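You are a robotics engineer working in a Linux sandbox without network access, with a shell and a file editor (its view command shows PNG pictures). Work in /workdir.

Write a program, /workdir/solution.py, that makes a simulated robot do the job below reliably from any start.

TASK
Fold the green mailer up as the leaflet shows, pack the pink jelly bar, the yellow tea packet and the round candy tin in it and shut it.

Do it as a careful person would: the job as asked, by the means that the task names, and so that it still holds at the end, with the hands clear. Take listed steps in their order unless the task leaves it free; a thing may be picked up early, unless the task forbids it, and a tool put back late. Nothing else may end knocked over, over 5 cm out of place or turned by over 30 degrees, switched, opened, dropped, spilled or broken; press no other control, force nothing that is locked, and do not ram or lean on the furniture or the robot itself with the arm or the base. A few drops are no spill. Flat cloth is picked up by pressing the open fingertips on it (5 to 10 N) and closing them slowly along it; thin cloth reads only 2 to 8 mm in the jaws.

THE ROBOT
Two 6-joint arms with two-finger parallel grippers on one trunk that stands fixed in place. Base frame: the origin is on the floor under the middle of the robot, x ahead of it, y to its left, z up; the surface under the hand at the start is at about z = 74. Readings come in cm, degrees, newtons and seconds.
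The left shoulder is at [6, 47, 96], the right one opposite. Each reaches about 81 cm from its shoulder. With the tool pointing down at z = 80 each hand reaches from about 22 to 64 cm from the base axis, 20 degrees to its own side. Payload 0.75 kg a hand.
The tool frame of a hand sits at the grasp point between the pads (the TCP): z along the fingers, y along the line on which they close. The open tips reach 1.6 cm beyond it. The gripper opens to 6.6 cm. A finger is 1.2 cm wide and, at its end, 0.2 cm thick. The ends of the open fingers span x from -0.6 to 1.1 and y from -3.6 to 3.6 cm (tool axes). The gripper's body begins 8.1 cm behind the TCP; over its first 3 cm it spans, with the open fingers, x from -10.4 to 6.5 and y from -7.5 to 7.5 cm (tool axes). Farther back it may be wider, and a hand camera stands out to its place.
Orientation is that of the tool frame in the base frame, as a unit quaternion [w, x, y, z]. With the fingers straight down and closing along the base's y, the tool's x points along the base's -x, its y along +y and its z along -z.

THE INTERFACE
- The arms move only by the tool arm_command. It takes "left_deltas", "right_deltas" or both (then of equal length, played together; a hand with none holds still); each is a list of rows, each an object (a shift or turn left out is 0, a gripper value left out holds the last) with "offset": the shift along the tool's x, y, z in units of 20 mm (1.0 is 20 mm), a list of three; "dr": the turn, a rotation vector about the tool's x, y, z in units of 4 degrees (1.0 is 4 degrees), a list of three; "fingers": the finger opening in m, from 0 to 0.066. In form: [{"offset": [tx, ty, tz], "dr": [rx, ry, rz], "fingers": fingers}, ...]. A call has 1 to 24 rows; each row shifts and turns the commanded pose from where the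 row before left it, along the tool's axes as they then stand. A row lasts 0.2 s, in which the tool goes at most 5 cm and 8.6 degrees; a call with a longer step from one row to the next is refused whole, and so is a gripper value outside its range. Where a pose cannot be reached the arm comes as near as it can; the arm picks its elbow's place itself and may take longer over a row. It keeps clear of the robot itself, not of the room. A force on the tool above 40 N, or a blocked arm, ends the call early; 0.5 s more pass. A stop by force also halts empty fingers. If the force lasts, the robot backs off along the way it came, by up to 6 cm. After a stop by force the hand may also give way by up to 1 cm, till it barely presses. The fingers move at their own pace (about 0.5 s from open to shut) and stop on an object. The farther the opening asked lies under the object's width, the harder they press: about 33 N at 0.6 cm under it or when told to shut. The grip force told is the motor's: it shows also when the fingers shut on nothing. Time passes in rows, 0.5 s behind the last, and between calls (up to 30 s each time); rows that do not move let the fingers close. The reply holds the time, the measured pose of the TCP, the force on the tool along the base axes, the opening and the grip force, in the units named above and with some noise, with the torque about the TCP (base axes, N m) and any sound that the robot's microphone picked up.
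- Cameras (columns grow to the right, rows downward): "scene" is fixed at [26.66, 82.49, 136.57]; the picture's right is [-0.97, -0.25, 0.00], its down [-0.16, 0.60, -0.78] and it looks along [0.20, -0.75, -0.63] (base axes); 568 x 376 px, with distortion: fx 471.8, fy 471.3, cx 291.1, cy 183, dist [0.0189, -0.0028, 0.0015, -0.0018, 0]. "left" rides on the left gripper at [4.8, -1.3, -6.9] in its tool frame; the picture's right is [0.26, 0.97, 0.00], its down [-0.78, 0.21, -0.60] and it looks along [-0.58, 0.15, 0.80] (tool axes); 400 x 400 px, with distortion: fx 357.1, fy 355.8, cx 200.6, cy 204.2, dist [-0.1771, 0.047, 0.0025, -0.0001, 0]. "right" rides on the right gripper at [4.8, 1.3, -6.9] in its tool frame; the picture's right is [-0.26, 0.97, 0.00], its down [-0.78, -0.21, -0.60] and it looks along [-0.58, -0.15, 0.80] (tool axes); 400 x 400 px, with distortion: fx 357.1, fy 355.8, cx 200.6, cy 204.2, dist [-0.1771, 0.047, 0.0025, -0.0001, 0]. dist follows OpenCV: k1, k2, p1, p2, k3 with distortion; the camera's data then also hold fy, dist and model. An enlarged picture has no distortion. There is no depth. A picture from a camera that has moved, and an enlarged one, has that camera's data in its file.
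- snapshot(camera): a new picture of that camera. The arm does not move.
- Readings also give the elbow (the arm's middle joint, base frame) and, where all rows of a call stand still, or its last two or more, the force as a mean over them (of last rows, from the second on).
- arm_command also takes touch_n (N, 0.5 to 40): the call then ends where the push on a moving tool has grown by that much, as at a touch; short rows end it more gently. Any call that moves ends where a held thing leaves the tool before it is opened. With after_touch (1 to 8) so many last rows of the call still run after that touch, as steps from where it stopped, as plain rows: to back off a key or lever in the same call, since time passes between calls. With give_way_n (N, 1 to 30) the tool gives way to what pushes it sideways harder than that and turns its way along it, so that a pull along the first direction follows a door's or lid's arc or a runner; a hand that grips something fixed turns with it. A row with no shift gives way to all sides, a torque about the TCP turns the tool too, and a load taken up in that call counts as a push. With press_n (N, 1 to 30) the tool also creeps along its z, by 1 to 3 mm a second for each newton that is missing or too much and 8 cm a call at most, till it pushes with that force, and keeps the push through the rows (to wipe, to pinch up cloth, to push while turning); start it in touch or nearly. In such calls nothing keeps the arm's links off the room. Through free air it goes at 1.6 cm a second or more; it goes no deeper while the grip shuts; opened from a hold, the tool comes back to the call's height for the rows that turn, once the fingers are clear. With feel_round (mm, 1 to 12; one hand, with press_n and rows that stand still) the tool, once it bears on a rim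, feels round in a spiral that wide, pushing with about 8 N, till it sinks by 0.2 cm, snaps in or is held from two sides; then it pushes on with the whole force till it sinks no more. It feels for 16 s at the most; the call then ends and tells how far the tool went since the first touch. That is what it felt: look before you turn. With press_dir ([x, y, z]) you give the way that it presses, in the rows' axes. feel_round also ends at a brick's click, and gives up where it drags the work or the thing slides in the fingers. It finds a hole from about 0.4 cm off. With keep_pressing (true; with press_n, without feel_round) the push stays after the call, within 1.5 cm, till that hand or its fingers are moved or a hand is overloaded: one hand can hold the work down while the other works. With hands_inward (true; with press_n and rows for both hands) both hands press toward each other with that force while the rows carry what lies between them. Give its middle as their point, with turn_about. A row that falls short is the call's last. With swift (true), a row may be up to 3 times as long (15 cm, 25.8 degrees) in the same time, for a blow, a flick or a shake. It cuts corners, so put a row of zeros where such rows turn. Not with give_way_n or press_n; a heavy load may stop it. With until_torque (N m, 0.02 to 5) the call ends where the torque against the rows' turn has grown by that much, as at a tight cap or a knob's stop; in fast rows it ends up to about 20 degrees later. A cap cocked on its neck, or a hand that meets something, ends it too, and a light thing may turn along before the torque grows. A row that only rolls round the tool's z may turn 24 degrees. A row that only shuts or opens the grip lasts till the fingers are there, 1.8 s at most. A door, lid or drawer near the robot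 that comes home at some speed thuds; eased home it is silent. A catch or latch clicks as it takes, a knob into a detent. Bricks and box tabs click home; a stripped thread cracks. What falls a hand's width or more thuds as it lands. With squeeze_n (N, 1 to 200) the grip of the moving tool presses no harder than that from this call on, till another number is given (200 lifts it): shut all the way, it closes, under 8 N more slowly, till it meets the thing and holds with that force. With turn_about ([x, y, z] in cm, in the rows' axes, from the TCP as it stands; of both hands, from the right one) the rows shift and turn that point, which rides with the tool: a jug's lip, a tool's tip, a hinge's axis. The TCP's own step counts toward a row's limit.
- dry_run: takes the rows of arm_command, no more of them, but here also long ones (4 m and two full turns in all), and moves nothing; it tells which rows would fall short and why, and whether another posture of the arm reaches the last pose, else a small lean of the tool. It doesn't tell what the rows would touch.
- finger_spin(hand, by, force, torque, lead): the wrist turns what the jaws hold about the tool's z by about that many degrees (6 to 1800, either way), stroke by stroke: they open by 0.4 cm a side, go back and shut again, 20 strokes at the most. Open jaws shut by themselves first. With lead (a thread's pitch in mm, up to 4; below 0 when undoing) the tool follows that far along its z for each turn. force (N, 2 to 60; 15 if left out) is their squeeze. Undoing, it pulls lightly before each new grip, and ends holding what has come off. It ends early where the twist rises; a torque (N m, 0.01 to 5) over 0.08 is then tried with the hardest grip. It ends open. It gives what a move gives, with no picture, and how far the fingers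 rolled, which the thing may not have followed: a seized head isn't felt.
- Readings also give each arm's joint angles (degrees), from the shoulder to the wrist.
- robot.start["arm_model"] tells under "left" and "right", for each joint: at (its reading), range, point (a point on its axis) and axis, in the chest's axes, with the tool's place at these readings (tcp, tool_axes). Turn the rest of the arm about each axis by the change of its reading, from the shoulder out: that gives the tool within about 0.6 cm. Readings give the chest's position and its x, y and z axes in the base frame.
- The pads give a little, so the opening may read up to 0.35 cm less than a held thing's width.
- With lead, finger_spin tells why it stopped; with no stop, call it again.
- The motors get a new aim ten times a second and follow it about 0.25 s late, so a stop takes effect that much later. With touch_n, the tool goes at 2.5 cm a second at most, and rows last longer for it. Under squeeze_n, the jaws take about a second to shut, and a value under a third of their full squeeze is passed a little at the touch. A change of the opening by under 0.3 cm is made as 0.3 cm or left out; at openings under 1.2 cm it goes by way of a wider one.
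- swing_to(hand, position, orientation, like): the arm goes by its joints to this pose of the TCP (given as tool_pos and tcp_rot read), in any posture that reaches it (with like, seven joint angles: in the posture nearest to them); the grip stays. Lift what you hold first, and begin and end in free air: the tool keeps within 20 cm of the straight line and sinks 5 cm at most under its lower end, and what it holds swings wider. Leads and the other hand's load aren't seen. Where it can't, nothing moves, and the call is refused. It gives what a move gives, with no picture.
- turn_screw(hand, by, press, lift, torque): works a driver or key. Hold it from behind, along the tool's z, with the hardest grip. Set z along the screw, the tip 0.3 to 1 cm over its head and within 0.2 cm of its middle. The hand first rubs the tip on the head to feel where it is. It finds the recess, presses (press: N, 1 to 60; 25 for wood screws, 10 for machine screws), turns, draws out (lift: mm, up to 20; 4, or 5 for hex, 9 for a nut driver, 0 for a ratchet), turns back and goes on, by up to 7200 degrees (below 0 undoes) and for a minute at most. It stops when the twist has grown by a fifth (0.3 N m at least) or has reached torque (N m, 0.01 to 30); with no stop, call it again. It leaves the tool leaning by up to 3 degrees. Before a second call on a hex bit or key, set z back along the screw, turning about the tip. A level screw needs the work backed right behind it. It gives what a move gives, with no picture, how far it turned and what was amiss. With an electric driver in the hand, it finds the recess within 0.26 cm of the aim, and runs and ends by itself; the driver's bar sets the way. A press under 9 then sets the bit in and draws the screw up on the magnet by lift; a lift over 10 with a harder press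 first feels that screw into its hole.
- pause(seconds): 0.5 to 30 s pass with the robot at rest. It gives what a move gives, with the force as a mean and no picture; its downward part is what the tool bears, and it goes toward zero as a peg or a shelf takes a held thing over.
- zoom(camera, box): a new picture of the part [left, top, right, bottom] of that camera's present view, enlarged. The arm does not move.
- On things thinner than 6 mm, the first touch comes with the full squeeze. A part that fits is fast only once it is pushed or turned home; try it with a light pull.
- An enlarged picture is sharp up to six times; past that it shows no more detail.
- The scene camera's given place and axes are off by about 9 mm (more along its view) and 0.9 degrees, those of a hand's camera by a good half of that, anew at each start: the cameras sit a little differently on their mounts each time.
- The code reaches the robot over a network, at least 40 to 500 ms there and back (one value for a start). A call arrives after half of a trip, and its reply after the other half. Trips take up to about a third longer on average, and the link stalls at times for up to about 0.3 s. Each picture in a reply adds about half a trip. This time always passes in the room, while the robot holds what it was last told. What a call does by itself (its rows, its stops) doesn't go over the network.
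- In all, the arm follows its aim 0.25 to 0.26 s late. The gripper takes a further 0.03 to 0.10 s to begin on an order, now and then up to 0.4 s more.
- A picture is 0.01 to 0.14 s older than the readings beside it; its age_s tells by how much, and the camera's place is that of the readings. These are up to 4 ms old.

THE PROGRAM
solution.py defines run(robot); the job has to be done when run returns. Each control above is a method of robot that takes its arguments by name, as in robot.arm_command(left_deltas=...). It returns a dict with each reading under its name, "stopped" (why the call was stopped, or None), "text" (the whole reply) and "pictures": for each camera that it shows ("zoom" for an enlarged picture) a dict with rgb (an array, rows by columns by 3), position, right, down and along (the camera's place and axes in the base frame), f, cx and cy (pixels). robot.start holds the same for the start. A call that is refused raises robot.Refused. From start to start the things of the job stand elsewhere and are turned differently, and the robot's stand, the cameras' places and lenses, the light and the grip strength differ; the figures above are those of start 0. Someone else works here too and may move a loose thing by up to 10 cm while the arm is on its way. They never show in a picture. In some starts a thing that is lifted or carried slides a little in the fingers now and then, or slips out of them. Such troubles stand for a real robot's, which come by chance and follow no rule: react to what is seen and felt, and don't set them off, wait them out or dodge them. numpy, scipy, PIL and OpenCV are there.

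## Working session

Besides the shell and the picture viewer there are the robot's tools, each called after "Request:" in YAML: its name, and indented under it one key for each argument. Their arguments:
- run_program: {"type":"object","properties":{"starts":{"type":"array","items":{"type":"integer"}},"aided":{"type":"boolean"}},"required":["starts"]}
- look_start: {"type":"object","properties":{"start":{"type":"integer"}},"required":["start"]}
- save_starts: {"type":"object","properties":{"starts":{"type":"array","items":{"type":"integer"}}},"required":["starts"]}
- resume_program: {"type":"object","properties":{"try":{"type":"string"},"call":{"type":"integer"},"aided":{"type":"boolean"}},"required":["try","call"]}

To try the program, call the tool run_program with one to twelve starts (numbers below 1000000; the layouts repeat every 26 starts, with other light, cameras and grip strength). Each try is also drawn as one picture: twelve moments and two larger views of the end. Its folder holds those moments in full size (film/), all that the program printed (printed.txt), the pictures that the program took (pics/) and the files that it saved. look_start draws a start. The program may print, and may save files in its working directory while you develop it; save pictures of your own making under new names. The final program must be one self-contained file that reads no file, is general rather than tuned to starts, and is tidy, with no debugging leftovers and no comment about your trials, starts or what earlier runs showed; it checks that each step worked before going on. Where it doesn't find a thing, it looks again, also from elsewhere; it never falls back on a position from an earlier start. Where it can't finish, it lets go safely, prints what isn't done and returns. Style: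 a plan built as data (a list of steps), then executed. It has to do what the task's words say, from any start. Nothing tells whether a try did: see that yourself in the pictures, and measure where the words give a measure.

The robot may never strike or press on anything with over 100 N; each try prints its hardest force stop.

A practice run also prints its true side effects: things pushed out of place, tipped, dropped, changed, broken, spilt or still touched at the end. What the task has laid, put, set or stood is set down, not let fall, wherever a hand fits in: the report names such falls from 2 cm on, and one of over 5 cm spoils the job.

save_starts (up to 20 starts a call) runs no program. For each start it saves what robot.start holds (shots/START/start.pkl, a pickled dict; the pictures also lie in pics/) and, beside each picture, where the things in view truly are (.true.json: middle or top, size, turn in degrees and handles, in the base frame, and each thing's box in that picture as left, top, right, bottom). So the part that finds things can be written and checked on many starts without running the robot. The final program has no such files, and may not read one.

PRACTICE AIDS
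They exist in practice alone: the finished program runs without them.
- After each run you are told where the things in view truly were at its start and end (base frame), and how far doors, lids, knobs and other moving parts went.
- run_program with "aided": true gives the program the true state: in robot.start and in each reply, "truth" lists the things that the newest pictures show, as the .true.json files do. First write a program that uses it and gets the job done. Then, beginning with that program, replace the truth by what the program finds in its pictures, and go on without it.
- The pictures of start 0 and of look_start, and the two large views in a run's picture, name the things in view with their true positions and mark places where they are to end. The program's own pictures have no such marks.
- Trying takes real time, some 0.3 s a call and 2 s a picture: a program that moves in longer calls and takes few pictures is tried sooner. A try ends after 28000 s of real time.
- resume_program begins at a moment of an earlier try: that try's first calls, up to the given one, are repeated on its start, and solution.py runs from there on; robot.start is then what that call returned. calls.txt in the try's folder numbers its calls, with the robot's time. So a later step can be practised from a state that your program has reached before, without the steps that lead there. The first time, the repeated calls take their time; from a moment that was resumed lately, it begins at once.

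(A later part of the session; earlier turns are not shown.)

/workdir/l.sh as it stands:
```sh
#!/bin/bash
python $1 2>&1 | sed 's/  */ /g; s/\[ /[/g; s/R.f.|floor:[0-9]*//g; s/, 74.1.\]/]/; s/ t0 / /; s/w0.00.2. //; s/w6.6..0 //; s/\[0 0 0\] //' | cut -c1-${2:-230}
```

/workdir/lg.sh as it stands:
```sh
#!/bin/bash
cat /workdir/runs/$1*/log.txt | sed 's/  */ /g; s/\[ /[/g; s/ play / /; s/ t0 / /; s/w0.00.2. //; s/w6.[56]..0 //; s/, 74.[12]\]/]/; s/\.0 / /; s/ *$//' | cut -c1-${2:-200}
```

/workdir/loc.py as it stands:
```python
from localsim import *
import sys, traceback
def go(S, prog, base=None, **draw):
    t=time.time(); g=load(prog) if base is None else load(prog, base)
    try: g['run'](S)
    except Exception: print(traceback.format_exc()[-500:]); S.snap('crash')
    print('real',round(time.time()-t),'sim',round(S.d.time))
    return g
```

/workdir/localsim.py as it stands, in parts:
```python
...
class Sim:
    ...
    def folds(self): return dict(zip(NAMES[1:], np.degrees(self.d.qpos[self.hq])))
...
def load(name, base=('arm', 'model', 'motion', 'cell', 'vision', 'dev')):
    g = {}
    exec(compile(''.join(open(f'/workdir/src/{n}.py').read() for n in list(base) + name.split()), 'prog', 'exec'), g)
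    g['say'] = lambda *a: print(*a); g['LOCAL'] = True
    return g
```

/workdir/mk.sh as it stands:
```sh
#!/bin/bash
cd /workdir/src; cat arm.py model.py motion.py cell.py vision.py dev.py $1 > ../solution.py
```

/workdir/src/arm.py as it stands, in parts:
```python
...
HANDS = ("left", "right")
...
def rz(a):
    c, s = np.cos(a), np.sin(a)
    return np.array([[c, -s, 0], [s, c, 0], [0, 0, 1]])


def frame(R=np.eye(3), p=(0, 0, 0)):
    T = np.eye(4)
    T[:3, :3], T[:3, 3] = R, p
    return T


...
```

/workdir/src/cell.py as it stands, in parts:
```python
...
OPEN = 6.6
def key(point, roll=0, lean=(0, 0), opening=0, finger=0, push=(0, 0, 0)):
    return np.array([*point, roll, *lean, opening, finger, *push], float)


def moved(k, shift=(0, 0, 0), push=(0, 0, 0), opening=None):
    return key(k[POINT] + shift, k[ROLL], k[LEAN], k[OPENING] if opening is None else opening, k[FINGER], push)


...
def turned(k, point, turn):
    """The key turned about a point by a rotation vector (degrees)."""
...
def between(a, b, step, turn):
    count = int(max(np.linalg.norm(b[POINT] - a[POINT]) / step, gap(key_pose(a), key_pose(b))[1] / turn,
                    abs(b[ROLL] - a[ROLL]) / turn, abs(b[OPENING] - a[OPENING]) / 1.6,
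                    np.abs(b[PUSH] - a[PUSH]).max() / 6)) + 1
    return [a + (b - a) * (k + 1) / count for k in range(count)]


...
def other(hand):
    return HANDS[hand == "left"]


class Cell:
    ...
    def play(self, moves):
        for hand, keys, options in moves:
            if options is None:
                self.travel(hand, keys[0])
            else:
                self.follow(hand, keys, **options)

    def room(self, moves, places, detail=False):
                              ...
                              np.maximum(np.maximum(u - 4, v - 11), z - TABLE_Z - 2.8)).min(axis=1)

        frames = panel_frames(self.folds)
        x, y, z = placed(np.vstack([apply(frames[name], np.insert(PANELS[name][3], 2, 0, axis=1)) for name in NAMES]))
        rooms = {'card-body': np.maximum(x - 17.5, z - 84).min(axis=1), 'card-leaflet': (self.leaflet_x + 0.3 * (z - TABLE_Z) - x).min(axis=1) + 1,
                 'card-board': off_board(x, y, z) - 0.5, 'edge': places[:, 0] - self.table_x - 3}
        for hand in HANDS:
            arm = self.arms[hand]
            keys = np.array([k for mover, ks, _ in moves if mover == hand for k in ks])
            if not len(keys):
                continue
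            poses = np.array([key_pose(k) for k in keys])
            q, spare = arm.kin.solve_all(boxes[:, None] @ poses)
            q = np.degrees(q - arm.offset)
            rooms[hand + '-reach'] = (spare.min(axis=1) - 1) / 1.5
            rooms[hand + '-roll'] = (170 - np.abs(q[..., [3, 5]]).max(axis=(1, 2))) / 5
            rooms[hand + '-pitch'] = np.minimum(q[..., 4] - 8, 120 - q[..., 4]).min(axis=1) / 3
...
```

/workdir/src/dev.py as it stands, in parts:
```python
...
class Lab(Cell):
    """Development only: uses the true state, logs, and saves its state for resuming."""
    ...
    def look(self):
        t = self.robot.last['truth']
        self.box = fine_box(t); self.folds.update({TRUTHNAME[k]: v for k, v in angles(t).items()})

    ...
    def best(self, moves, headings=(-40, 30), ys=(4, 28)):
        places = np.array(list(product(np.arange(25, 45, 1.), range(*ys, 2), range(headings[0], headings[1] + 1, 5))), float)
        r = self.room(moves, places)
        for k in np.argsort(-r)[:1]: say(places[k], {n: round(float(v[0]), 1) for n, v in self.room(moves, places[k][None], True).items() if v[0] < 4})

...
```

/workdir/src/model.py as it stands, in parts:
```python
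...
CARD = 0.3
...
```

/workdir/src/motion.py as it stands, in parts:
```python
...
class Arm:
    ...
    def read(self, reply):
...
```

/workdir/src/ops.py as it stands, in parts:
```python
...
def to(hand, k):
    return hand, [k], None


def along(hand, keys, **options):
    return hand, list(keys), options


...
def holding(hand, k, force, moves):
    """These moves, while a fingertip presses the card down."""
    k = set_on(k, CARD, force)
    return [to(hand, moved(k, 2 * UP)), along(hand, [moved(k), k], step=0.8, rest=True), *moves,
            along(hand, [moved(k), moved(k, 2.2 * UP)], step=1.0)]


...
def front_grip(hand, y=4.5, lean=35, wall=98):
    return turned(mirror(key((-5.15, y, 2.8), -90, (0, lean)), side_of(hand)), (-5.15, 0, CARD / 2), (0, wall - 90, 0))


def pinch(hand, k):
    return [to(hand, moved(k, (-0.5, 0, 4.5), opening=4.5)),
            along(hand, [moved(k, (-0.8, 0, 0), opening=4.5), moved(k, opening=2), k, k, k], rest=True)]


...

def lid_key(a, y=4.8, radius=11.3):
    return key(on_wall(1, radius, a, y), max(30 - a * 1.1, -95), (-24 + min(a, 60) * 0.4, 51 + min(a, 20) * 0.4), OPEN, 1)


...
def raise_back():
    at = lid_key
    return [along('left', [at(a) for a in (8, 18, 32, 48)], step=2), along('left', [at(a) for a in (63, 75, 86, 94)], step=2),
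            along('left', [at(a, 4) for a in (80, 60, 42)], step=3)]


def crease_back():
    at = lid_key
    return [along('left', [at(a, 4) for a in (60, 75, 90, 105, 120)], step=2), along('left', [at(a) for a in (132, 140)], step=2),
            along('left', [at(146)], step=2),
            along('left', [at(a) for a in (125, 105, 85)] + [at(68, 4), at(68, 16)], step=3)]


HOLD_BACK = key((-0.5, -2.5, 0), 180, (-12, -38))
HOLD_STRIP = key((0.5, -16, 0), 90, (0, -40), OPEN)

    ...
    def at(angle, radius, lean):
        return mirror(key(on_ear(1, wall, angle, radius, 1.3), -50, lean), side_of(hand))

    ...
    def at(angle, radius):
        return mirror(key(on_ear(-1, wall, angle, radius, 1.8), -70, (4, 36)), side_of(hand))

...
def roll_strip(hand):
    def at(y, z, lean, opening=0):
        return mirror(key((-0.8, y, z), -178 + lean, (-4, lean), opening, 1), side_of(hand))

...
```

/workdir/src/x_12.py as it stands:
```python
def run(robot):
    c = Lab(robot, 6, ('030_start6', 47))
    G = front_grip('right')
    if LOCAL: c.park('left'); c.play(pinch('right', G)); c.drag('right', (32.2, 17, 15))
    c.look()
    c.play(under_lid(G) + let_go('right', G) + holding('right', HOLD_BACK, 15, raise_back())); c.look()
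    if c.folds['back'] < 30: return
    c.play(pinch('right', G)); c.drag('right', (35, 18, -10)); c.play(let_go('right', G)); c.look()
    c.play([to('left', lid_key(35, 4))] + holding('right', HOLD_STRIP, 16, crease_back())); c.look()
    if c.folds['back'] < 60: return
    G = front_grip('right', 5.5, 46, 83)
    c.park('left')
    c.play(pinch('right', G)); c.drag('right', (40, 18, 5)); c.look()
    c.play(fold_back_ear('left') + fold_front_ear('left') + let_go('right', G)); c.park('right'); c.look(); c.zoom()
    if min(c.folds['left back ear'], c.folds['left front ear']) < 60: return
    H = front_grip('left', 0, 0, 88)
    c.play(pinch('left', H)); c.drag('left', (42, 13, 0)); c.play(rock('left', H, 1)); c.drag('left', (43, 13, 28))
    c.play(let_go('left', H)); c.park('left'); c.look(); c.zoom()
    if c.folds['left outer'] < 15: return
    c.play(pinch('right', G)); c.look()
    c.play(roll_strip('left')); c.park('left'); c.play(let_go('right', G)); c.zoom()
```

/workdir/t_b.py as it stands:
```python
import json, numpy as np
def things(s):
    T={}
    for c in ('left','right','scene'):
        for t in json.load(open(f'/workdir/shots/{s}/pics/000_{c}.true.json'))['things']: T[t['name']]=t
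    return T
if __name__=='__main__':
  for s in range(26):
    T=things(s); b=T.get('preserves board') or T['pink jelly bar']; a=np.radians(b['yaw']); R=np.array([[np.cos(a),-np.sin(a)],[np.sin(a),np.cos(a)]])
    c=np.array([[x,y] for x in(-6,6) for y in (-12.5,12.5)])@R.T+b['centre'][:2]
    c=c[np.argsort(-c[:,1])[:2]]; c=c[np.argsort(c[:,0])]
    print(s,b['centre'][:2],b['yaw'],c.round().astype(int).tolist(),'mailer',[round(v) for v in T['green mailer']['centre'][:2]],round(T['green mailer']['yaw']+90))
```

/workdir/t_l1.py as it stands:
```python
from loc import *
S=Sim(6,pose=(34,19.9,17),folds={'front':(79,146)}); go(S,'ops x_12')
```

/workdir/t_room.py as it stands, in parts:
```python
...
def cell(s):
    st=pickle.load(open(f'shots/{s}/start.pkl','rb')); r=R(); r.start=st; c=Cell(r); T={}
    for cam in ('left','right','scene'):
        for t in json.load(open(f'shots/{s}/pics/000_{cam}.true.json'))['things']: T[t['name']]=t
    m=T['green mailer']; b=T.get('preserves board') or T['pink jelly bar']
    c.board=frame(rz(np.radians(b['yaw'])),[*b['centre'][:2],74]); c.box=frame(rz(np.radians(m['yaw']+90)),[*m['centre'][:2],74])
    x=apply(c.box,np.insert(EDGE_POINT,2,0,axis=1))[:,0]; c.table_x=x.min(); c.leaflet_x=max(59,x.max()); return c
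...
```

```bash
cd /workdir && python - <<'E'
s=open('/workdir/src/ops.py').read()
s=s.replace("radius=11.3","radius=11.8").replace("(-24 + min(a, 60) * 0.4, 51 + min(a, 20) * 0.4)","(-15 + min(a, 60) * 0.25, 53 + min(a, 40) * 0.35)").replace("max(30 - a * 1.1, -95)","max(18 - a * 1.05, -95)")
s=s.replace("for a in (80, 60, 42)], step=3)","for a in (75, 55, 38)] + [at(36, 15)], step=3)").replace("(63, 75, 86, 94)","(63, 75, 86)").replace("key((-0.5, -2.5, 0), 180","key((-1, -2.5, 0), 180")
open('/workdir/src/ops.py','w').write(s)
E
./l.sh t_l1.py 250 | sed 's/[LR].f.|front:\?[0-9]*//g' | grep -v ' to \| park ' | tail -n +3
```

```text
8 26.2 play r [-3.93 -5.07 7.56] w0.30/2 [32.89, 16.87, 78.11] -74.5 t13 bw=4 f=2 fw=92 l=4   
9 28.6 play l [16.95 4.91 0.47] [0 1 0] [33.13, 16.76, 78.6] -75.5 t8 bw=3 fw=98 llw=5 l=1 L.f0|lwing:1   
10 30.3 play r [-4.54 -4.62 2.79] w0.30/2 [32.77, 16.97, 75.04] -76.3 t9 bw=3 fw=107 llw=5 L.f0|lwing:1   
11 32.7 play r [-5.26 -4.49 7.31] w4.50/0 [34.31, 16.93, 74.93] -81.1 t6 fw=79 llw=2 row=2 L.f0|lwing:1   
13 40.1 play r [-0.99 -2.56 0.47] [1 0 14] [34.41, 16.9] -81.5 bw=13 fw=71 llw=10 l=2 L.f0|lwing:2  R.f0|rfront ear  
14 42.5 play l [13.29 5.07 8.67] w6.62/1 [1 1 -1] [34.58, 16.82, 74.23] -82.6 bw=57 fw=73 llw=23 l=6 L.f0|lwing:6  R.f0|rfront ear  
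15 44.8 play l [6.24 4.88 11.92] w6.61/1 [1 0 0] [34.58, 16.78] -82.8 bw=97 fw=73 llw=8 l=9 L.f0|lwing:4 L.f0|lid:4  R.f0|rfront ear  
16 48.0 play l [14.71 14.99 7.08] [34.58, 16.78] -82.8 bw=43 fw=73 llw=8 L.f0|lwing:1 L.f0|lid:2  R.f0|rfront ear  
17 50.0 play r [-1. -2.5 2.75] [34.41, 16.79] -83.6 bw=42 fw=79 llw=8   R.f0|rfront ear  
19 59.4 play r [-4.78 -4.49 2.79] w0.30/2 [2 0 0] [34.39, 16.69, 74.2] -83.2 bw=42 fw=98 llw=8   
20 62.1 dragged r [-4.87 -4.47 2.84] w0.30/2 [2 0 0] [34.86, 17.97, 74.23] -99.4 bw=42 fw=97 llw=8   
21 64.5 play r [-5.27 -4.48 7.31] w4.50/0 [35.77, 17.78] -99.4 bw=42 fw=79 llw=8   
24 72.9 play r [1.07 -16.32 0.38] w6.58/0 [2 0 13] [36.08, 17.37, 77.71] -98.7 t43 bw=46 fw=79 llw=8 R.f0|rinner:3 R.f0|table:32 R.f1|rinner:13 flap|leaflet 
25 76.8 play l [-0.72 4. 10.37] [35.97, 17.36, 77.6] -98.5 t42 bw=45 fw=78 llw=8 row=2  R.f0|rinner R.f0|table:13 R.f1|table:7 
26 78.2 play l [-3.85 4.81 7.73] [34.42, 17.67, 77.61] -92.6 t42 bw=43 fw=74 llw=8 L.cam|linner  L.f0|lfront ear R.f0|rinner:2 R.f0|table:13 R.f1|rinner:2 R.f1|table:7 
27 79.2 play l [-4.6 4.81 6.74] [34.03, 17.7, 77.62] -91.1 t42 bw=43 fw=75 lfe=-1 llw=8 L.cam|linner L.f0|lfront ear R.f0|rinner:2 R.f0|table:11 R.f1|rinner:2 R.f1|table:6 
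28 83.2 play l [9.59 16. 11.09] [35.43, 17.89, 77.73] -96.0 t44 bw=44 fw=79 llw=8 low=5 L.cam|linner:5 L.cam|ltop:4  L.f0|lfront ear R.f0|rinner R.f0|table:11 R.f1|rinner R.f1|table:7 R.rail|rinner:9 flap|leaflet:4 lfront ear|louter:7 
29 85.2 play r [0.84 -16.12 2.89] [35.46, 17.89, 77.76] -96.0 t44 bw=45 fw=79 llw=8 low=5 R.f0|rinner R.f0|table:10 R.f1|table:7 
real 15 sim 85
```

```bash
cd /workdir && sed -i 's/(63, 75, 86)/(63, 75, 88)/' src/ops.py && ./mk.sh "ops.py x_12.py"
```

```text
(no output)
```

Request:
resume_program:
  try: "030_start6"
  call: 47
  aided: true

```text
start 6: the program ran to its end; ended at 166 s after 23 calls; force stops 0; side effects: none; picture: runs/031_start6/film.png
truly, at the start (base frame, cm): green mailer middle [32.1, 3.1, 74.1], turned -98.0 degrees; pink jelly bar middle [38.9, -23.8, 75.8], turned -78.0 degrees; green mailer inside top [32.5, 3.0, 74.3], turned -98.0 degrees; yellow tea packet middle [46.3, -22.3, 75.8], turned -78.0 degrees; round candy tin middle [30.6, -25.5, 75.8], turned -78.0 degrees; preserves board middle [38.3, -24.0, 74.4], turned -78.0 degrees; green mailer back wall middle [40.1, 2.0, 74.1], turned to -0.0 degrees (shut 90.0, open 0.0); green mailer left back ear middle [41.3, 12.1, 74.1], turned to 0.0 degrees (shut 90.0, open 0.0); green mailer front wall middle [24.2, 4.2, 74.1], turned to -0.0 degrees (shut 90.0, open 0.0); green mailer left outer wall middle [33.6, 14.2, 74.1], turned to -0.0 degrees (shut 90.0, open 0.0); green mailer right inner wall middle [29.7, -14.4, 74.1], turned to -0.0 degrees (shut 90.0, open 0.0); green mailer right back ear middle [38.5, -8.1, 74.1], turned to 0.0 degrees (shut 90.0, open 0.0); green mailer right outer wall middle [30.6,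 -8.1, 74.1], turned to -0.0 degrees (shut 90.0, open 0.0); green mailer lid middle [47.9, 0.9, 74.1], turned to -0.0 degrees (shut 90.0, open 0.0); green mailer left wall top middle [34.1, 17.4, 74.1], turned to -0.0 degrees (shut 90.0, open 0.0); green mailer left front ear middle [25.7, 14.3, 74.1], turned to -0.0 degrees (shut 90.0, open 0.0)
truly, at the end (base frame, cm): green mailer middle [36.2, 17.3, 77.1], turned -98.0 degrees; green mailer inside top [36.6, 17.2, 77.0], turned -98.0 degrees; yellow tea packet middle [46.3, -22.3, 75.8], turned -78.0 degrees; green mailer right inner wall middle [33.7, -0.2, 77.0], turned to 0.2 degrees (shut 90.0, open 0.0); green mailer right wall top middle [34.2, 2.9, 77.1], turned to -1.6 degrees (shut 90.0, open 0.0); green mailer right outer wall middle [34.7, 6.1, 77.1], turned to -0.6 degrees (shut 90.0, open 0.0); green mailer right front ear middle [31.4, 7.6, 82.8], turned to -9.6 degrees (shut 90.0, open 0.0); green mailer right back ear middle [41.7, 6.2, 74.3], turned to 0.6 degrees (shut 90.0, open 0.0); green mailer left inner wall middle [38.5, 34.7, 77.2], turned to -0.0 degrees (shut 90.0, open 0.0); green mailer left wall top middle [38.1, 31.6, 77.2], turned to -0.1 degrees (shut 90.0, open 0.0); green mailer left front ear middle [34.1, 27.8, 82.7], turned to -9.6 degrees (shut 90.0, open 0.0); green mailer left outer wall middle [37.7, 28.4, 77.1], turned to 0.7 degrees (shut 90.0, open 0.0); green mailer left back ear middle [44.4, 26.5, 74.2], turned to 0.4 degrees (shut 90.0, open 0.0); green mailer left lid wing middle [52.3, 24.5, 74.5], turned to 10.5 degrees (shut 90.0, open 0.0); green mailer front wall middle [33.1, 17.7, 82.7], turned to 79.2 degrees (shut 90.0, open 0.0); green mailer right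 lid wing middle [49.9, 6.0, 74.2], turned to 0.2 degrees (shut 90.0, open 0.0)
truly, parts that move: green mailer back wall turns from 90 (shut) to 0 (open) degrees: -0 at the start, -0 to 89.4 on the way, 34.5 at the end; green mailer left back ear turns from 90 (shut) to 0 (open) degrees: 0 at the start, 0 to 0.5 on the way, 0.4 at the end; green mailer front wall turns from 90 (shut) to 0 (open) degrees: -0 at the start, -0 to 106.1 on the way, 79.2 at the end; green mailer left outer wall turns from 90 (shut) to 0 (open) degrees: -0 at the start, -0 to 1 on the way, 0.7 at the end; green mailer right inner wall turns from 90 (shut) to 0 (open) degrees: -0 at the start, -0 to 7.7 on the way, 0.2 at the end; green mailer right back ear turns from 90 (shut) to 0 (open) degrees: 0 at the start, 0 to 0.6 on the way, 0.6 at the end; green mailer right outer wall turns from 90 (shut) to 0 (open) degrees: -0 at the start, -5.9 to 1.6 on the way, -0.6 at the end; green mailer lid turns from 90 (shut) to 0 (open) degrees: -0 at the start, -0 to 5.7 on the way, 0 at the end
```

```bash
cd /workdir && ./lg.sh 031 220 | grep -v ' to \| park '
```

```text
49 104.5 r [-4. -5.14 7.46] w0.19/33 [-19 -15 4] [33.2, 17.2, 78.3] -75 t12 bw=2 fw=95 lfe=-10 l=2 rfe=-10
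50 106.8 l [17.01 4.98 0.57] [-8 6 7] [33.6, 17.1, 78.6] -76 t9 bw=2 fw=98 lfe=-10 llw=4 l=2 rfe=-10
51 108.3 r [-4.33 -4.5 2.78] w0.19/33 [6 3 4] [33.5, 17.5, 75.0] -77 t9 bw=2 fw=106 lfe=-10 llw=3 l=1 rfe=-10
52 110.7 r [-5.35 -4.67 6.53] w4.47/0 [2 1 -8] [33.7, 17.5, 75.2] -78 t7 bw=2 fw=78 lfe=-10 llw=2 l=1 rfe=-10 row=2
54 118.1 r [-1.3 -2.68 0.57] [9 9 14] [33.8, 17.2, 74.3] -79 t2 bw=12 fw=78 lfe=-10 llw=13 l=2 rfe=-10 row=1
55 120.4 l [13.09 4.95 8.29] [11 -5 -13] [33.7, 17.2, 74.3] -78 t2 bw=47 fw=78 lfe=-10 llw=16 l=5 rfe=-10
56 122.5 l [5.84 4.82 11.45] [11 -3 -12] [33.6, 17.1] -78 bw=89 fw=78 lfe=-10 llw=11 l=6 rfe=-10
57 125.6 l [14.66 14.9 6.9 ] [9 -2 -11] [33.6, 17.1] -78 bw=38 fw=78 lfe=-10 llw=11 rfe=-10
58 127.5 r [-1.25 -2.61 1.9 ] [10 12 -10] [33.7, 17.2] -78 bw=38 fw=78 lfe=-10 llw=11 rfe=-10
60 140.8 r [-4.8 -4.52 2.71] w0.25/5 [0 1 2] [33.9, 17.2, 74.3] -78 t2 bw=36 fw=95 lfe=-10 llw=11 rfe=-10
61 143.4 dragged r [-4.63 -4.62 2.67] w0.27/5 [-3 -15 2] [35.4, 17.8, 74.3] -100 t1 bw=36 fw=96 lfe=-10 llw=11 rfe=-10
62 145.8 r [-5.37 -4.65 6.28] w4.54/0 [1 1 -7] [35.5, 17.8] -100 bw=36 fw=79 lfe=-10 llw=11 rfe=-10
65 154.6 r [0.49 -15.87 1.22] [-1 1 18] [35.7, 17.2, 76.9] -96 t29 bw=34 fw=75 llw=10 rfe=-10 riw=6 row=-4 rwt=-6
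66 158.3 l [-0.73 3.98 10.16] [5 0 -2] [35.7, 17.2, 76.9] -96 t29 bw=34 fw=75 lfe=-10 rfe=-10 riw=6 row=-4 rwt=-6
67 159.6 l [-3.64 4.8 8.06] [4 0 6] [35.7, 17.2, 76.8] -96 t29 bw=34 fw=75 lfe=-10 rfe=-10 riw=6 row=-4 rwt=-6
68 160.5 l [-4.34 4.95 7.06] [5 0 4] [35.7, 17.2, 76.8] -96 t29 bw=34 fw=70 lfe=-10 low=1 rfe=-10 riw=6 row=-4 rwt=-6
69 164.2 l [9.63 15.86 10.99] [-12 -4 4] [35.8, 17.2, 76.9] -96 t29 fw=79 lfe=-10 llw=10 rfe=-10 riw=8 row=-6 rwt=-6
70 166.2 r [0.62 -16.07 2.25] [5 12 -12] [36.2, 17.3, 77.1] -98 t35 fw=79 lfe=-10 llw=10 rfe=-10 rwt=-2
```

```bash
cd /workdir && ./lg.sh 031 220 | grep '^6[34]\|^59'; grep -A3 -- '--- 6[0-3] ' runs/031_start6/text.txt | cut -c1-260 | head -20; grep -- '--- 60 ' -A24 runs/031_start6/text.txt | grep -i 'grip\|sound\|slip'
```

```text
59 132.6 to r [-5.22 -4.41 7.38] w4.54/0 [0 2 2] [33.7, 17.2] -78 bw=38 fw=78 lfe=-10 llw=11 rfe=-10
63 149 to l [14.91 3.78 6.82] [-12 0 3] [35.9, 17.7, 76.1] -100.0 t22 bw=35 fw=79 lfe=-10 llw=10 rfe=-10
64 152.1 to r [0.54 -15.67 3.05] [1 2 2] [36.2, 17.2, 77.1] -98 t35 bw=34 fw=75 llw=10 rfe=-10
--- 60 arm_command {'right_deltas': 13} None 
time: 140.8
left_tool_pos: [41.97, 35.83, 84.5]
left_tcp_rot: [0.2, 0.018, 0.839, -0.506]
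--
--- 61 arm_command {'right_deltas': 10} None 
time: 143.4
left_tool_pos: [41.96, 35.83, 84.53]
left_tcp_rot: [0.201, 0.018, 0.839, -0.505]
--
--- 62 arm_command {'right_deltas': 8} None 
time: 145.8
left_tool_pos: [41.98, 35.85, 84.56]
left_tcp_rot: [0.201, 0.018, 0.839, -0.506]
--
--- 63 arm_command {'left_deltas': 12} None 
time: 149.0
left_tool_pos: [50.01, 19.41, 84.23]
left_tcp_rot: [0.083, 0.194, 0.818, -0.535]grep: -A24: No such file or directory
```

```bash
cd /workdir
python - <<'E'
s=open('/workdir/src/x_12.py').read()
a=s.index("    c = Lab"); b=s.index("    c.play([to('left', lid_key(35")
s=s[:a]+"    c = Lab(robot, 6, ('031_start6', 62)); c.look()\n"+s[b:]
s=s.replace("c.play([to('left', lid_key(35, 4))] + holding('right', HOLD_STRIP, 16, crease_back()))","c.play(holding('right', HOLD_STRIP, 16, [to('left', lid_key(24, 15)), along('left', [lid_key(24, 4), lid_key(42, 4)], step=2)] + crease_back()))")
open('/workdir/src/x_12.py','w').write(s)
E
cat > t_l1.py <<'E'
from loc import *
S=Sim(6,pose=(35.5,17.8,-10),folds={'front':(79,146),'back':(46,92),'left wing':(11,30)}); go(S,'ops x_12')
E
sed -i "s/    c = Lab(robot, 6, ('031_start6', 62)); c.look()/&\n    if LOCAL: c.park('left')/" src/x_12.py; ./l.sh t_l1.py 250 | sed 's/[LR].f.|front:\?[0-9]*//g' | grep -v ' to \| park '
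```

```text
5 16.4 play r [0.38 -16.15 0.5 ] [0 -6 26] [35.49, 17.77] -100.7 bw=39 fw=79 llw=10 l=-1 riw=2 rwt=-2 R.f0|rinner:27 R.f1|table:5 
7 23.2 play l [13.94 4.03 8.02] [35.75, 17.58] -102.1 bw=48 fw=79 llw=13 riw=2 rwt=-2 L.f0|lwing R.f0|rinner:22 R.f1|table:4 
8 26.8 play l [-0.49 4.06 10.51] [1 0 1] [34.46, 17.93] -97.9 bw=105 fw=79 llw=10 l=8 riw=2 rwt=-2 L.f0|lwing:1 L.f0|lid:3 R.f0|rinner:23 R.f1|table:3 
9 28.2 play l [-3.67 4.82 7.9 ] [1 -1 1] [33.56, 18.13] -94.8 bw=124 fw=79 llw=10 l=6 riw=2 rwt=-2 L.f0|lid:3 R.f0|rinner:21 R.f1|table:5 
10 29.3 play l [-4.42 4.81 6.93] [1 0 1] [33.11, 18.2] -93.4 bw=130 fw=79 llw=10 l=6 riw=2 rwt=-2 L.f0|lid:3 R.f0|rinner:21 R.f1|table:4 
11 33.1 play l [9.61 15.99 11.11] [32.34, 18.23] -91.0 bw=66 fw=79 llw=10 riw=2 rwt=-2 L.f0|flap L.f0|lid:3 R.f0|rinner:22 R.f1|table:4 
12 35.1 play r [0.44 -15.97 2.89] [32.35, 18.22] -91.1 bw=66 fw=79 llw=10 R.f0|rinner:22 R.f1|table:2 
Traceback (most recent call last):
 File "/workdir/loc.py", line 5, in go
 try: g['run'](S)
 ~~~~~~~~^^^
 File "prog", line 1097, in run
 File "prog", line 598, in play
 File "prog", line 941, in follow
 File "prog", line 589, in follow
 File "prog", line 405, in play
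Trouble: the right hand would meet the robot

real 8 sim 42
```

```bash
cd /workdir && python - <<'E'
s=open('/workdir/src/ops.py').read()
a=s.index("def crease_back"); b=s.index("HOLD_BACK")
s=s[:a]+'''def crease_back(rest):
    def at(a, y=2.5):
        return moved(lid_key(a, y, 13.6), opening=np.interp(a, (80, 120), (OPEN, 2.5)))

    return [to('left', at(rest - 14, 15)), along('left', [at(rest - 14), at(rest + 5)], step=2),
            along('left', [at(a) for a in (60, 75, 90, 105, 120)], step=2), along('left', [at(a) for a in (132, 140)], step=2),
            along('left', [at(147)], step=2),
            along('left', [at(a) for a in (125, 105, 85, 66)] + [at(66, 15)], step=3)]


'''+s[b:]
s=s.replace("key((0.5, -16, 0), 90, (0, -40), OPEN)","key((0, -15.5, 0), 90, (0, -42), OPEN)")
open('/workdir/src/ops.py','w').write(s)
s=open('/workdir/src/x_12.py').read()
s=s.replace("[to('left', lid_key(24, 15)), along('left', [lid_key(24, 4), lid_key(42, 4)], step=2)] + crease_back()","crease_back(c.folds['back'])")
open('/workdir/src/x_12.py','w').write(s)
E
./l.sh t_l1.py 250 | sed 's/[LR].f.|front:\?[0-9]*//g' | grep -v ' to \| park '
```

```text
6 17.4 play r [-0.03 -15.55 0.67] [0 -1 21] [35.47, 17.83] -100.2 bw=39 fw=79 llw=10 l=-1 riw=1 rwt=-1 R.f0|rinner:16 R.f1|rinner:22 
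8 24.4 play l [14.75 2.52 9.79] [35.53, 17.81] -100.4 bw=49 fw=79 llw=11 l=1 riw=1 rwt=-1 L.f0|lwing R.f0|rinner:11 R.f1|rinner:12 
9 28.0 play l [-1.46 2.5 12.05] w2.51/0 [1 0 0] [35.49, 17.81] -100.4 bw=111 fw=79 llw=10 l=10 riw=1 rwt=-1 L.f0|lwing L.f0|lid:1 L.f1|flap R.f0|rinner:11 R.f1|rinner:11 
10 29.5 play l [-4.92 2.46 9.47] w2.57/4 [0 1 4] [35.49, 17.81] -100.3 bw=140 f=-21 fw=79 llw=9 l=-7 riw=1 rwt=-1 L.cam|lwing L.f0|lid:7 L.f1|flap:4 R.f0|rinner:11 R.f1|rinner:11 
11 30.5 play l [-6.03 2.43 8.11] w2.56/3 [-1 1 4] [35.5, 17.8] -100.4 bw=148 f=-38 fw=79 llw=8 l=-7 riw=1 rwt=-1 L.cam|lwing L.f0|lid:7 L.f1|flap:4 R.f0|rinner:11 R.f1|rinner:9 
12 34.3 play l [10.72 14.99 12.59] [35.54, 17.79] -100.5 bw=78 f=-24 fw=79 llw=10 riw=1 rwt=-1 L.cam|lwing:2 L.f0|flap L.f0|lid:6 L.f1|flap:4 R.f0|rinner:11 R.f1|rinner:12 
13 36.3 play r [-0.01 -15.49 2.91] [35.55, 17.8] -100.6 bw=78 f=-24 fw=79 llw=10 R.f0|rinner:11 R.f1|rinner:11 
16 48.4 play r [-5.46 -5.49 2.78] w0.30/2 [35.58, 17.79] -100.5 bw=78 f=-24 fw=83 llw=10   
17 51.2 dragged r [-5.3 -5.5 2.78] w0.30/2 [40.26, 17.97] -85.4 bw=78 f=-24 fw=82 llw=10   
19 57.8 play l [2.24 8.87 1.99] [0 1 0] [40.2, 17.99] -85.2 bw=82 f=-24 fw=82 lbe=84 llw=10 L.f0|lback ear:2 L.f1|lback ear:2   
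20 59.5 play l [2.92 5.61 1.87] [0 1 0] [40.26, 17.95] -85.5 bw=76 f=-24 fw=82 lbe=141 llw=10 L.f0|lback ear:1 L.f1|lback ear:1   
21 60.5 play l [3.64 5. 1.73] [-1 1 1] [40.27, 17.94] -85.5 bw=73 f=-24 fw=82 lbe=155 llw=10 L.f1|lback ear:1   
22 62.3 play l [0.55 10.32 2.45] [40.28, 17.94] -85.5 bw=78 f=-24 fw=82 lbe=85 llw=10 L.f0|lback ear L.f1|lback ear:2   
24 67.5 play l [-2.35 8.68 2.23] [-1 1 0] [40.46, 17.85] -86.0 bw=78 f=-24 fw=83 lbe=84 lfe=87 llw=10 L.f0|lfront ear:2 L.f1|lfront ear:1   
25 69.2 play l [-2.9 5.82 2.17] [0 1 0] [40.4, 17.88] -85.6 bw=78 f=-24 fw=82 lbe=84 lfe=138 llw=10 L.f0|lfront ear:1 L.f1|lfront ear   
26 70.2 play l [-3.44 5.35 2.1 ] [1 1 0] [40.37, 17.89] -85.4 bw=78 f=-24 fw=82 lbe=84 lfe=149 llw=10 L.f0|lfront ear:1   
27 71.8 play l [-1.49 10.24 2.41] [40.35, 17.9] -85.3 bw=78 f=-24 fw=82 lbe=84 lfe=81 llw=10 L.f0|lfront ear:2   
28 74.2 play r [-5.95 -5.47 7.34] w4.50/0 [40.51, 17.88] -85.8 bw=78 f=-24 fw=79 lbe=84 lfe=81 llw=10   
32 87.7 play l [-5.27 -0.01 2.79] w0.30/2 [-1 0 0] [40.64, 17.89] -85.8 bw=78 f=-24 fw=84 lbe=84 lfe=81 llw=10   
33 90.3 dragged l [-5.33 0.17 2.79] w0.30/2 [-1 0 0] [42.08, 13.19] -89.9 bw=78 f=-24 fw=84 lbe=84 lfe=81 llw=10   
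34 93.5 play l [-5.16 5.68 8.49] w0.30/2 [-1 0 0] [42.25, 16.54, 80.98] -89.7 t55 bw=79 f=-24 fw=84 lbe=84 lfe=81 llw=10 low=55   
35 95.9 play l [-5.26 -0.07 2.81] w0.30/2 [-1 0 0] [42.15, 12.92] -90.1 bw=78 f=-24 fw=84 lbe=84 lfe=81 llw=10 low=24   
36 99.0 dragged l [-5.27 0.1 2.78] w0.30/2 [-1 0 0] [43.09, 13.12] -62.5 bw=78 f=-24 fw=84 lbe=84 lfe=81 llw=10 low=24   
37 101.4 play l [-5.76 -0.02 7.31] w4.50/0 [43.1, 13.14] -62.4 bw=78 f=-24 fw=79 lbe=84 lfe=81 llw=10 low=24   
42 117.1 play r [-5.46 -5.51 2.79] w0.30/2 [2 0 0] [43.14, 13.14] -62.3 bw=78 f=-24 fw=83 lbe=84 lfe=81 llw=10 low=24   
left joint limit [-26.51 6.09 141.13 -98.94 17.62 -179.57]
45 129.1 STOP a hand fell short l [-0.73 15.34 7.03] [0 1 0] [43.14, 13.13] -62.3 bw=78 f=-24 fw=83 lbe=84 lfe=81 liw=7 llw=10 low=47 lwt=7 L.f0|linner   
left hand out of reach: row 7
Traceback (most recent call last):
 File "/workdir/loc.py", line 5, in go
 try: g['run'](S)
 ~~~~~~~~^^^
 File "prog", line 1108, in run
 File "prog", line 598, in play
 File "prog", line 941, in follow
 File "prog", line 589, in follow
 File "prog", line 421, in play
Stopped: a hand fell short

real 22 sim 129
```

```bash
cd /workdir && python - <<'E'
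s=open('/workdir/src/ops.py').read()
a=s.index("def crease_back"); b=s.index("HOLD_BACK")
s=s[:a]+'''def crease_back(rest):
    def at(a, y=3.3):
        k = key((5.15, y, 13.5), -90, (0, 65), np.interp(a, (70, 110), (OPEN, 4)), 1)
        return turned(k, (5.15, 0, CARD / 2), (0, 90 - a, 0))

    return [to('left', at(rest - 14, 15)), along('left', [at(rest - 14), at(rest + 5)], step=2),
            along('left', [at(a) for a in (60, 75, 90, 105, 120)], step=2), along('left', [at(a) for a in (132, 140)], step=2),
            along('left', [at(147)], step=2),
            along('left', [at(a) for a in (125, 105, 85, 66)] + [at(66, 15)], step=3)]


'''+s[b:]
s=s.replace("-178 + lean, (-4, lean)","-174 + 1.8 * lean, (-4 - lean / 8, lean)")
open('/workdir/src/ops.py','w').write(s)
s=open('/workdir/src/cell.py').read()
s=s.replace("keys = np.array([k for mover, ks, _ in moves if mover == hand for k in ks])","""keys = []
            for mover, stops, options in moves:
                for k in stops if mover == hand else ():
                    keys += [k] if options is None or not keys else between(keys[-1], k, 6, 15)
            keys = np.array(keys)""")
open('/workdir/src/cell.py','w').write(s)
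E
cat > t_l2.py <<'E'
from loc import *
from t_b import things
S=Sim(6,pose=(38,19,5),folds={'front':(79,146),'back':(75,140)}); g=load('ops'); globals().update(g)
c=Lab(S,6)
for lay in (6,17):
  b=things(lay)['preserves board']; c.board=frame(rz(np.radians(b['yaw'])),(*b['centre'][:2],74))
  c.folds={'front':80,'back':40}
  print('crease',end=' '); c.best(holding('right', HOLD_STRIP, 16, crease_back(38)),(-45,45),(0,30))
  for hand in HANDS:
    o=other(hand); c.folds={'front':80,'back':75}
    G=front_grip(o,5.5,46,83)
    c.folds.update({k+' ear':90 for k in ('left front','left back','right front','right back')}); c.folds.update({'left outer':26,'right outer':26})
    print(lay,hand,'strip',end=' '); c.best(pinch(o,G)+roll_strip(hand),(-45,45),(0,30))
E
./l.sh t_l2.py | sed "s/'//g; s/right-/r-/g; s/left-/l-/g"
```

```text
crease [42. 4. 30.] {card-leaflet: 0.9, card-board: -0.5, l-roll: -1.2, l-body: -0.8, l-leaflet: -1.7, r-reach: 1.7, r-leaflet: 0.7, r-board: 1.4}
6 left strip [44. 6. -5.] {card-board: 3.7, l-roll: 3.0}
6 right strip [40. 4. 35.] {card-board: 3.2, l-roll: 3.4, l-pitch: 2.5, l-body: 1.2, r-reach: 1.2, r-roll: 2.2, r-leaflet: 1.2, r-board: 2.4}
crease [40. 18. 25.] {card-leaflet: 2.6, card-board: -0.0, l-roll: -1.8, l-body: -1.5, l-leaflet: -1.7, r-reach: -0.5, r-board: -0.1}
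17 left strip [44. 20. -10.] {card-board: 3.7, l-roll: 2.2, r-reach: 3.1, r-pitch: 2.9}
17 right strip [42. 6. 5.] {card-board: -0.7, l-roll: 2.8, r-reach: 0.2, r-board: -0.5}
```

```bash
cd /workdir && python - <<'E'
s=open('/workdir/src/ops.py').read()
a=s.index("    def at(a, y=3.3)"); b=s.index("    return [to('left', at(rest - 14")
s=s[:a]+'''    def at(a, y=3.8):
        return lid_key(a, y, 12.8)

'''+s[b:]
s=s.replace("max(18 - a * 1.05, -95)","max(18 - a * 1.05, -108)")
open('/workdir/src/ops.py','w').write(s)
s=open('/workdir/src/x_12.py').read()
s=s.replace("(43, 13, 28)","(44, 15, -5)")
open('/workdir/src/x_12.py','w').write(s)
E
./l.sh t_l1.py 250 | sed 's/[LR].f.|front:\?[0-9]*//g; s/R.f.|rinner:[0-9]*//g; s/llw=[0-9]*//; s/w0.30.2//' | grep -v ' to \| park ' | sed -n '2,7p;23,$p'
```

```text
8 24.2 play l [14.18 3.82 9.22] [35.52, 17.81] -100.4 bw=48 fw=79  riw=1 rwt=-1 L.f0|lwing   
9 28.0 play l [-1.04 3.82 11.36] [1 0 0] [35.49, 17.81] -100.3 bw=110 fw=79  l=9 riw=1 rwt=-1 L.f0|lwing L.f0|lid:2   
left joint limit [-8.87 26.51 131.95 -80.5 68.68 175.08]
10 28.9 STOP a hand fell short l [-1.01 3.85 11.34] [1 0 0] [35.48, 17.81] -100.3 bw=110 fw=79  l=9 riw=1 rwt=-1 L.f0|lid:2   
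left hand out of reach: row 1
Traceback (most recent call last):
```

```bash
cd /workdir && sed -i 's/max(18 - a \* 1.05, -108)/max(18 - a * 1.05, -92)/' src/ops.py && ./l.sh t_l1.py 250 | sed 's/[LR].f.|front:\?[0-9]*//g; s/R.f.|rinner:[0-9]*//g; s/llw=[0-9]*//; s/w0.30.2//' | grep -v ' to \| park ' | sed -n '4,7p;24,$p'
```

```text
10 29.3 play l [-4.53 3.8 8.53] [1 0 1] [35.48, 17.81] -100.3 bw=133 fw=79  l=9 riw=1 rwt=-1 L.f0|lid:2   
11 30.3 play l [-5.47 3.8 7.26] [0 0 1] [35.48, 17.81] -100.3 bw=141 fw=79  l=9 riw=1 rwt=-1 L.f0|lid:2   
12 33.9 play l [10.39 14.99 11.86] [35.49, 17.8] -100.4 bw=73 fw=79  riw=1 rwt=-1 L.f0|lid:1 L.f1|flap   
13 35.9 play r [-0.01 -15.49 2.91] [35.5, 17.81] -100.4 bw=73 fw=79    
37 100.4 play l [-5.75 -0.02 7.3 ] w4.50/0 [44.11, 14.95] -95.1 bw=73 fw=79 lbe=84 lfe=81  low=24   
41 114.8 play r [-5.46 -5.5 2.78] w0.29/2 [-1 0 0] [44.13, 14.94] -95.1 bw=73 fw=83 lbe=84 lfe=81  low=24   
43 123.3 play l [-0.63 9.29 9.76] [0 1 0] [44.13, 14.94] -95.1 bw=73 fw=83 lbe=87 lfe=88 liw=7  low=83 lwt=8 L.f0|linner L.f1|linner   
44 126.3 play l [-0.55 4.38 6.69] [1 0 2] [44.14, 14.94] -95.2 bw=73 fw=83 lbe=89 lfe=89 liw=14  low=88 lwt=73 L.f0|linner L.f1|linner:2   lfront ear|louter:2 
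45 127.9 play l [-0.66 4.33 6.64] w4.80/0 [0 0 1] [44.14, 14.94] -95.2 bw=73 fw=83 lbe=87 lfe=88 liw=14  low=84 lwt=78 L.f0|linner:2 L.f1|linner   
46 129.9 play l [-0.67 4.79 3.21] w4.21/0 [0 -1 2] [44.14, 14.94] -95.2 bw=74 fw=83 lbe=89 lfe=89 liw=44  low=88 lwt=92 L.f0|linner:2 L.f1|louter:1   lback ear|linner:4 lback ear|ltop:2 
47 131.6 play l [-0.71 7.14 2.06] w1.43/2 [0 -1 1] [44.15, 14.94] -95.2 bw=74 fw=83 lbe=89 lfe=89 liw=83  low=89 lwt=91 L.f0|linner:4 L.f1|louter:3   lback ear|linner:2 lback ear|louter:1 lback ear|ltop:2 lfront ear|linn
48 133.0 play l [-0.72 7.56 2.01] w0.95/18 [0 2 2] [44.18, 14.92] -95.2 bw=75 fw=83 lbe=89 lfe=89 liw=89  low=89 lwt=91 L.f0|linner:19 L.f1|louter:20   lback ear|linner:7 lback ear|louter:1 lback ear|ltop:1 lfront ear|li
49 135.0 play l [-0.81 6.16 8. ] w3.60/0 [44.18, 14.93] -95.2 bw=75 fw=83 lbe=89 lfe=89 liw=89  low=89 lwt=90 L.f0|linner:18 L.f1|louter:19   lback ear|linner:6 lback ear|louter:1 lback ear|ltop:1 lfront ear|linner:6 lfr
52 145.1 play r [-5.96 -5.47 7.32] w4.50/0 [44.19, 14.93] -95.2 bw=75 fw=83 lbe=89 lfe=89 liw=89  low=89 lwt=90   lfront ear|linner:1 
real 27 sim 145
```

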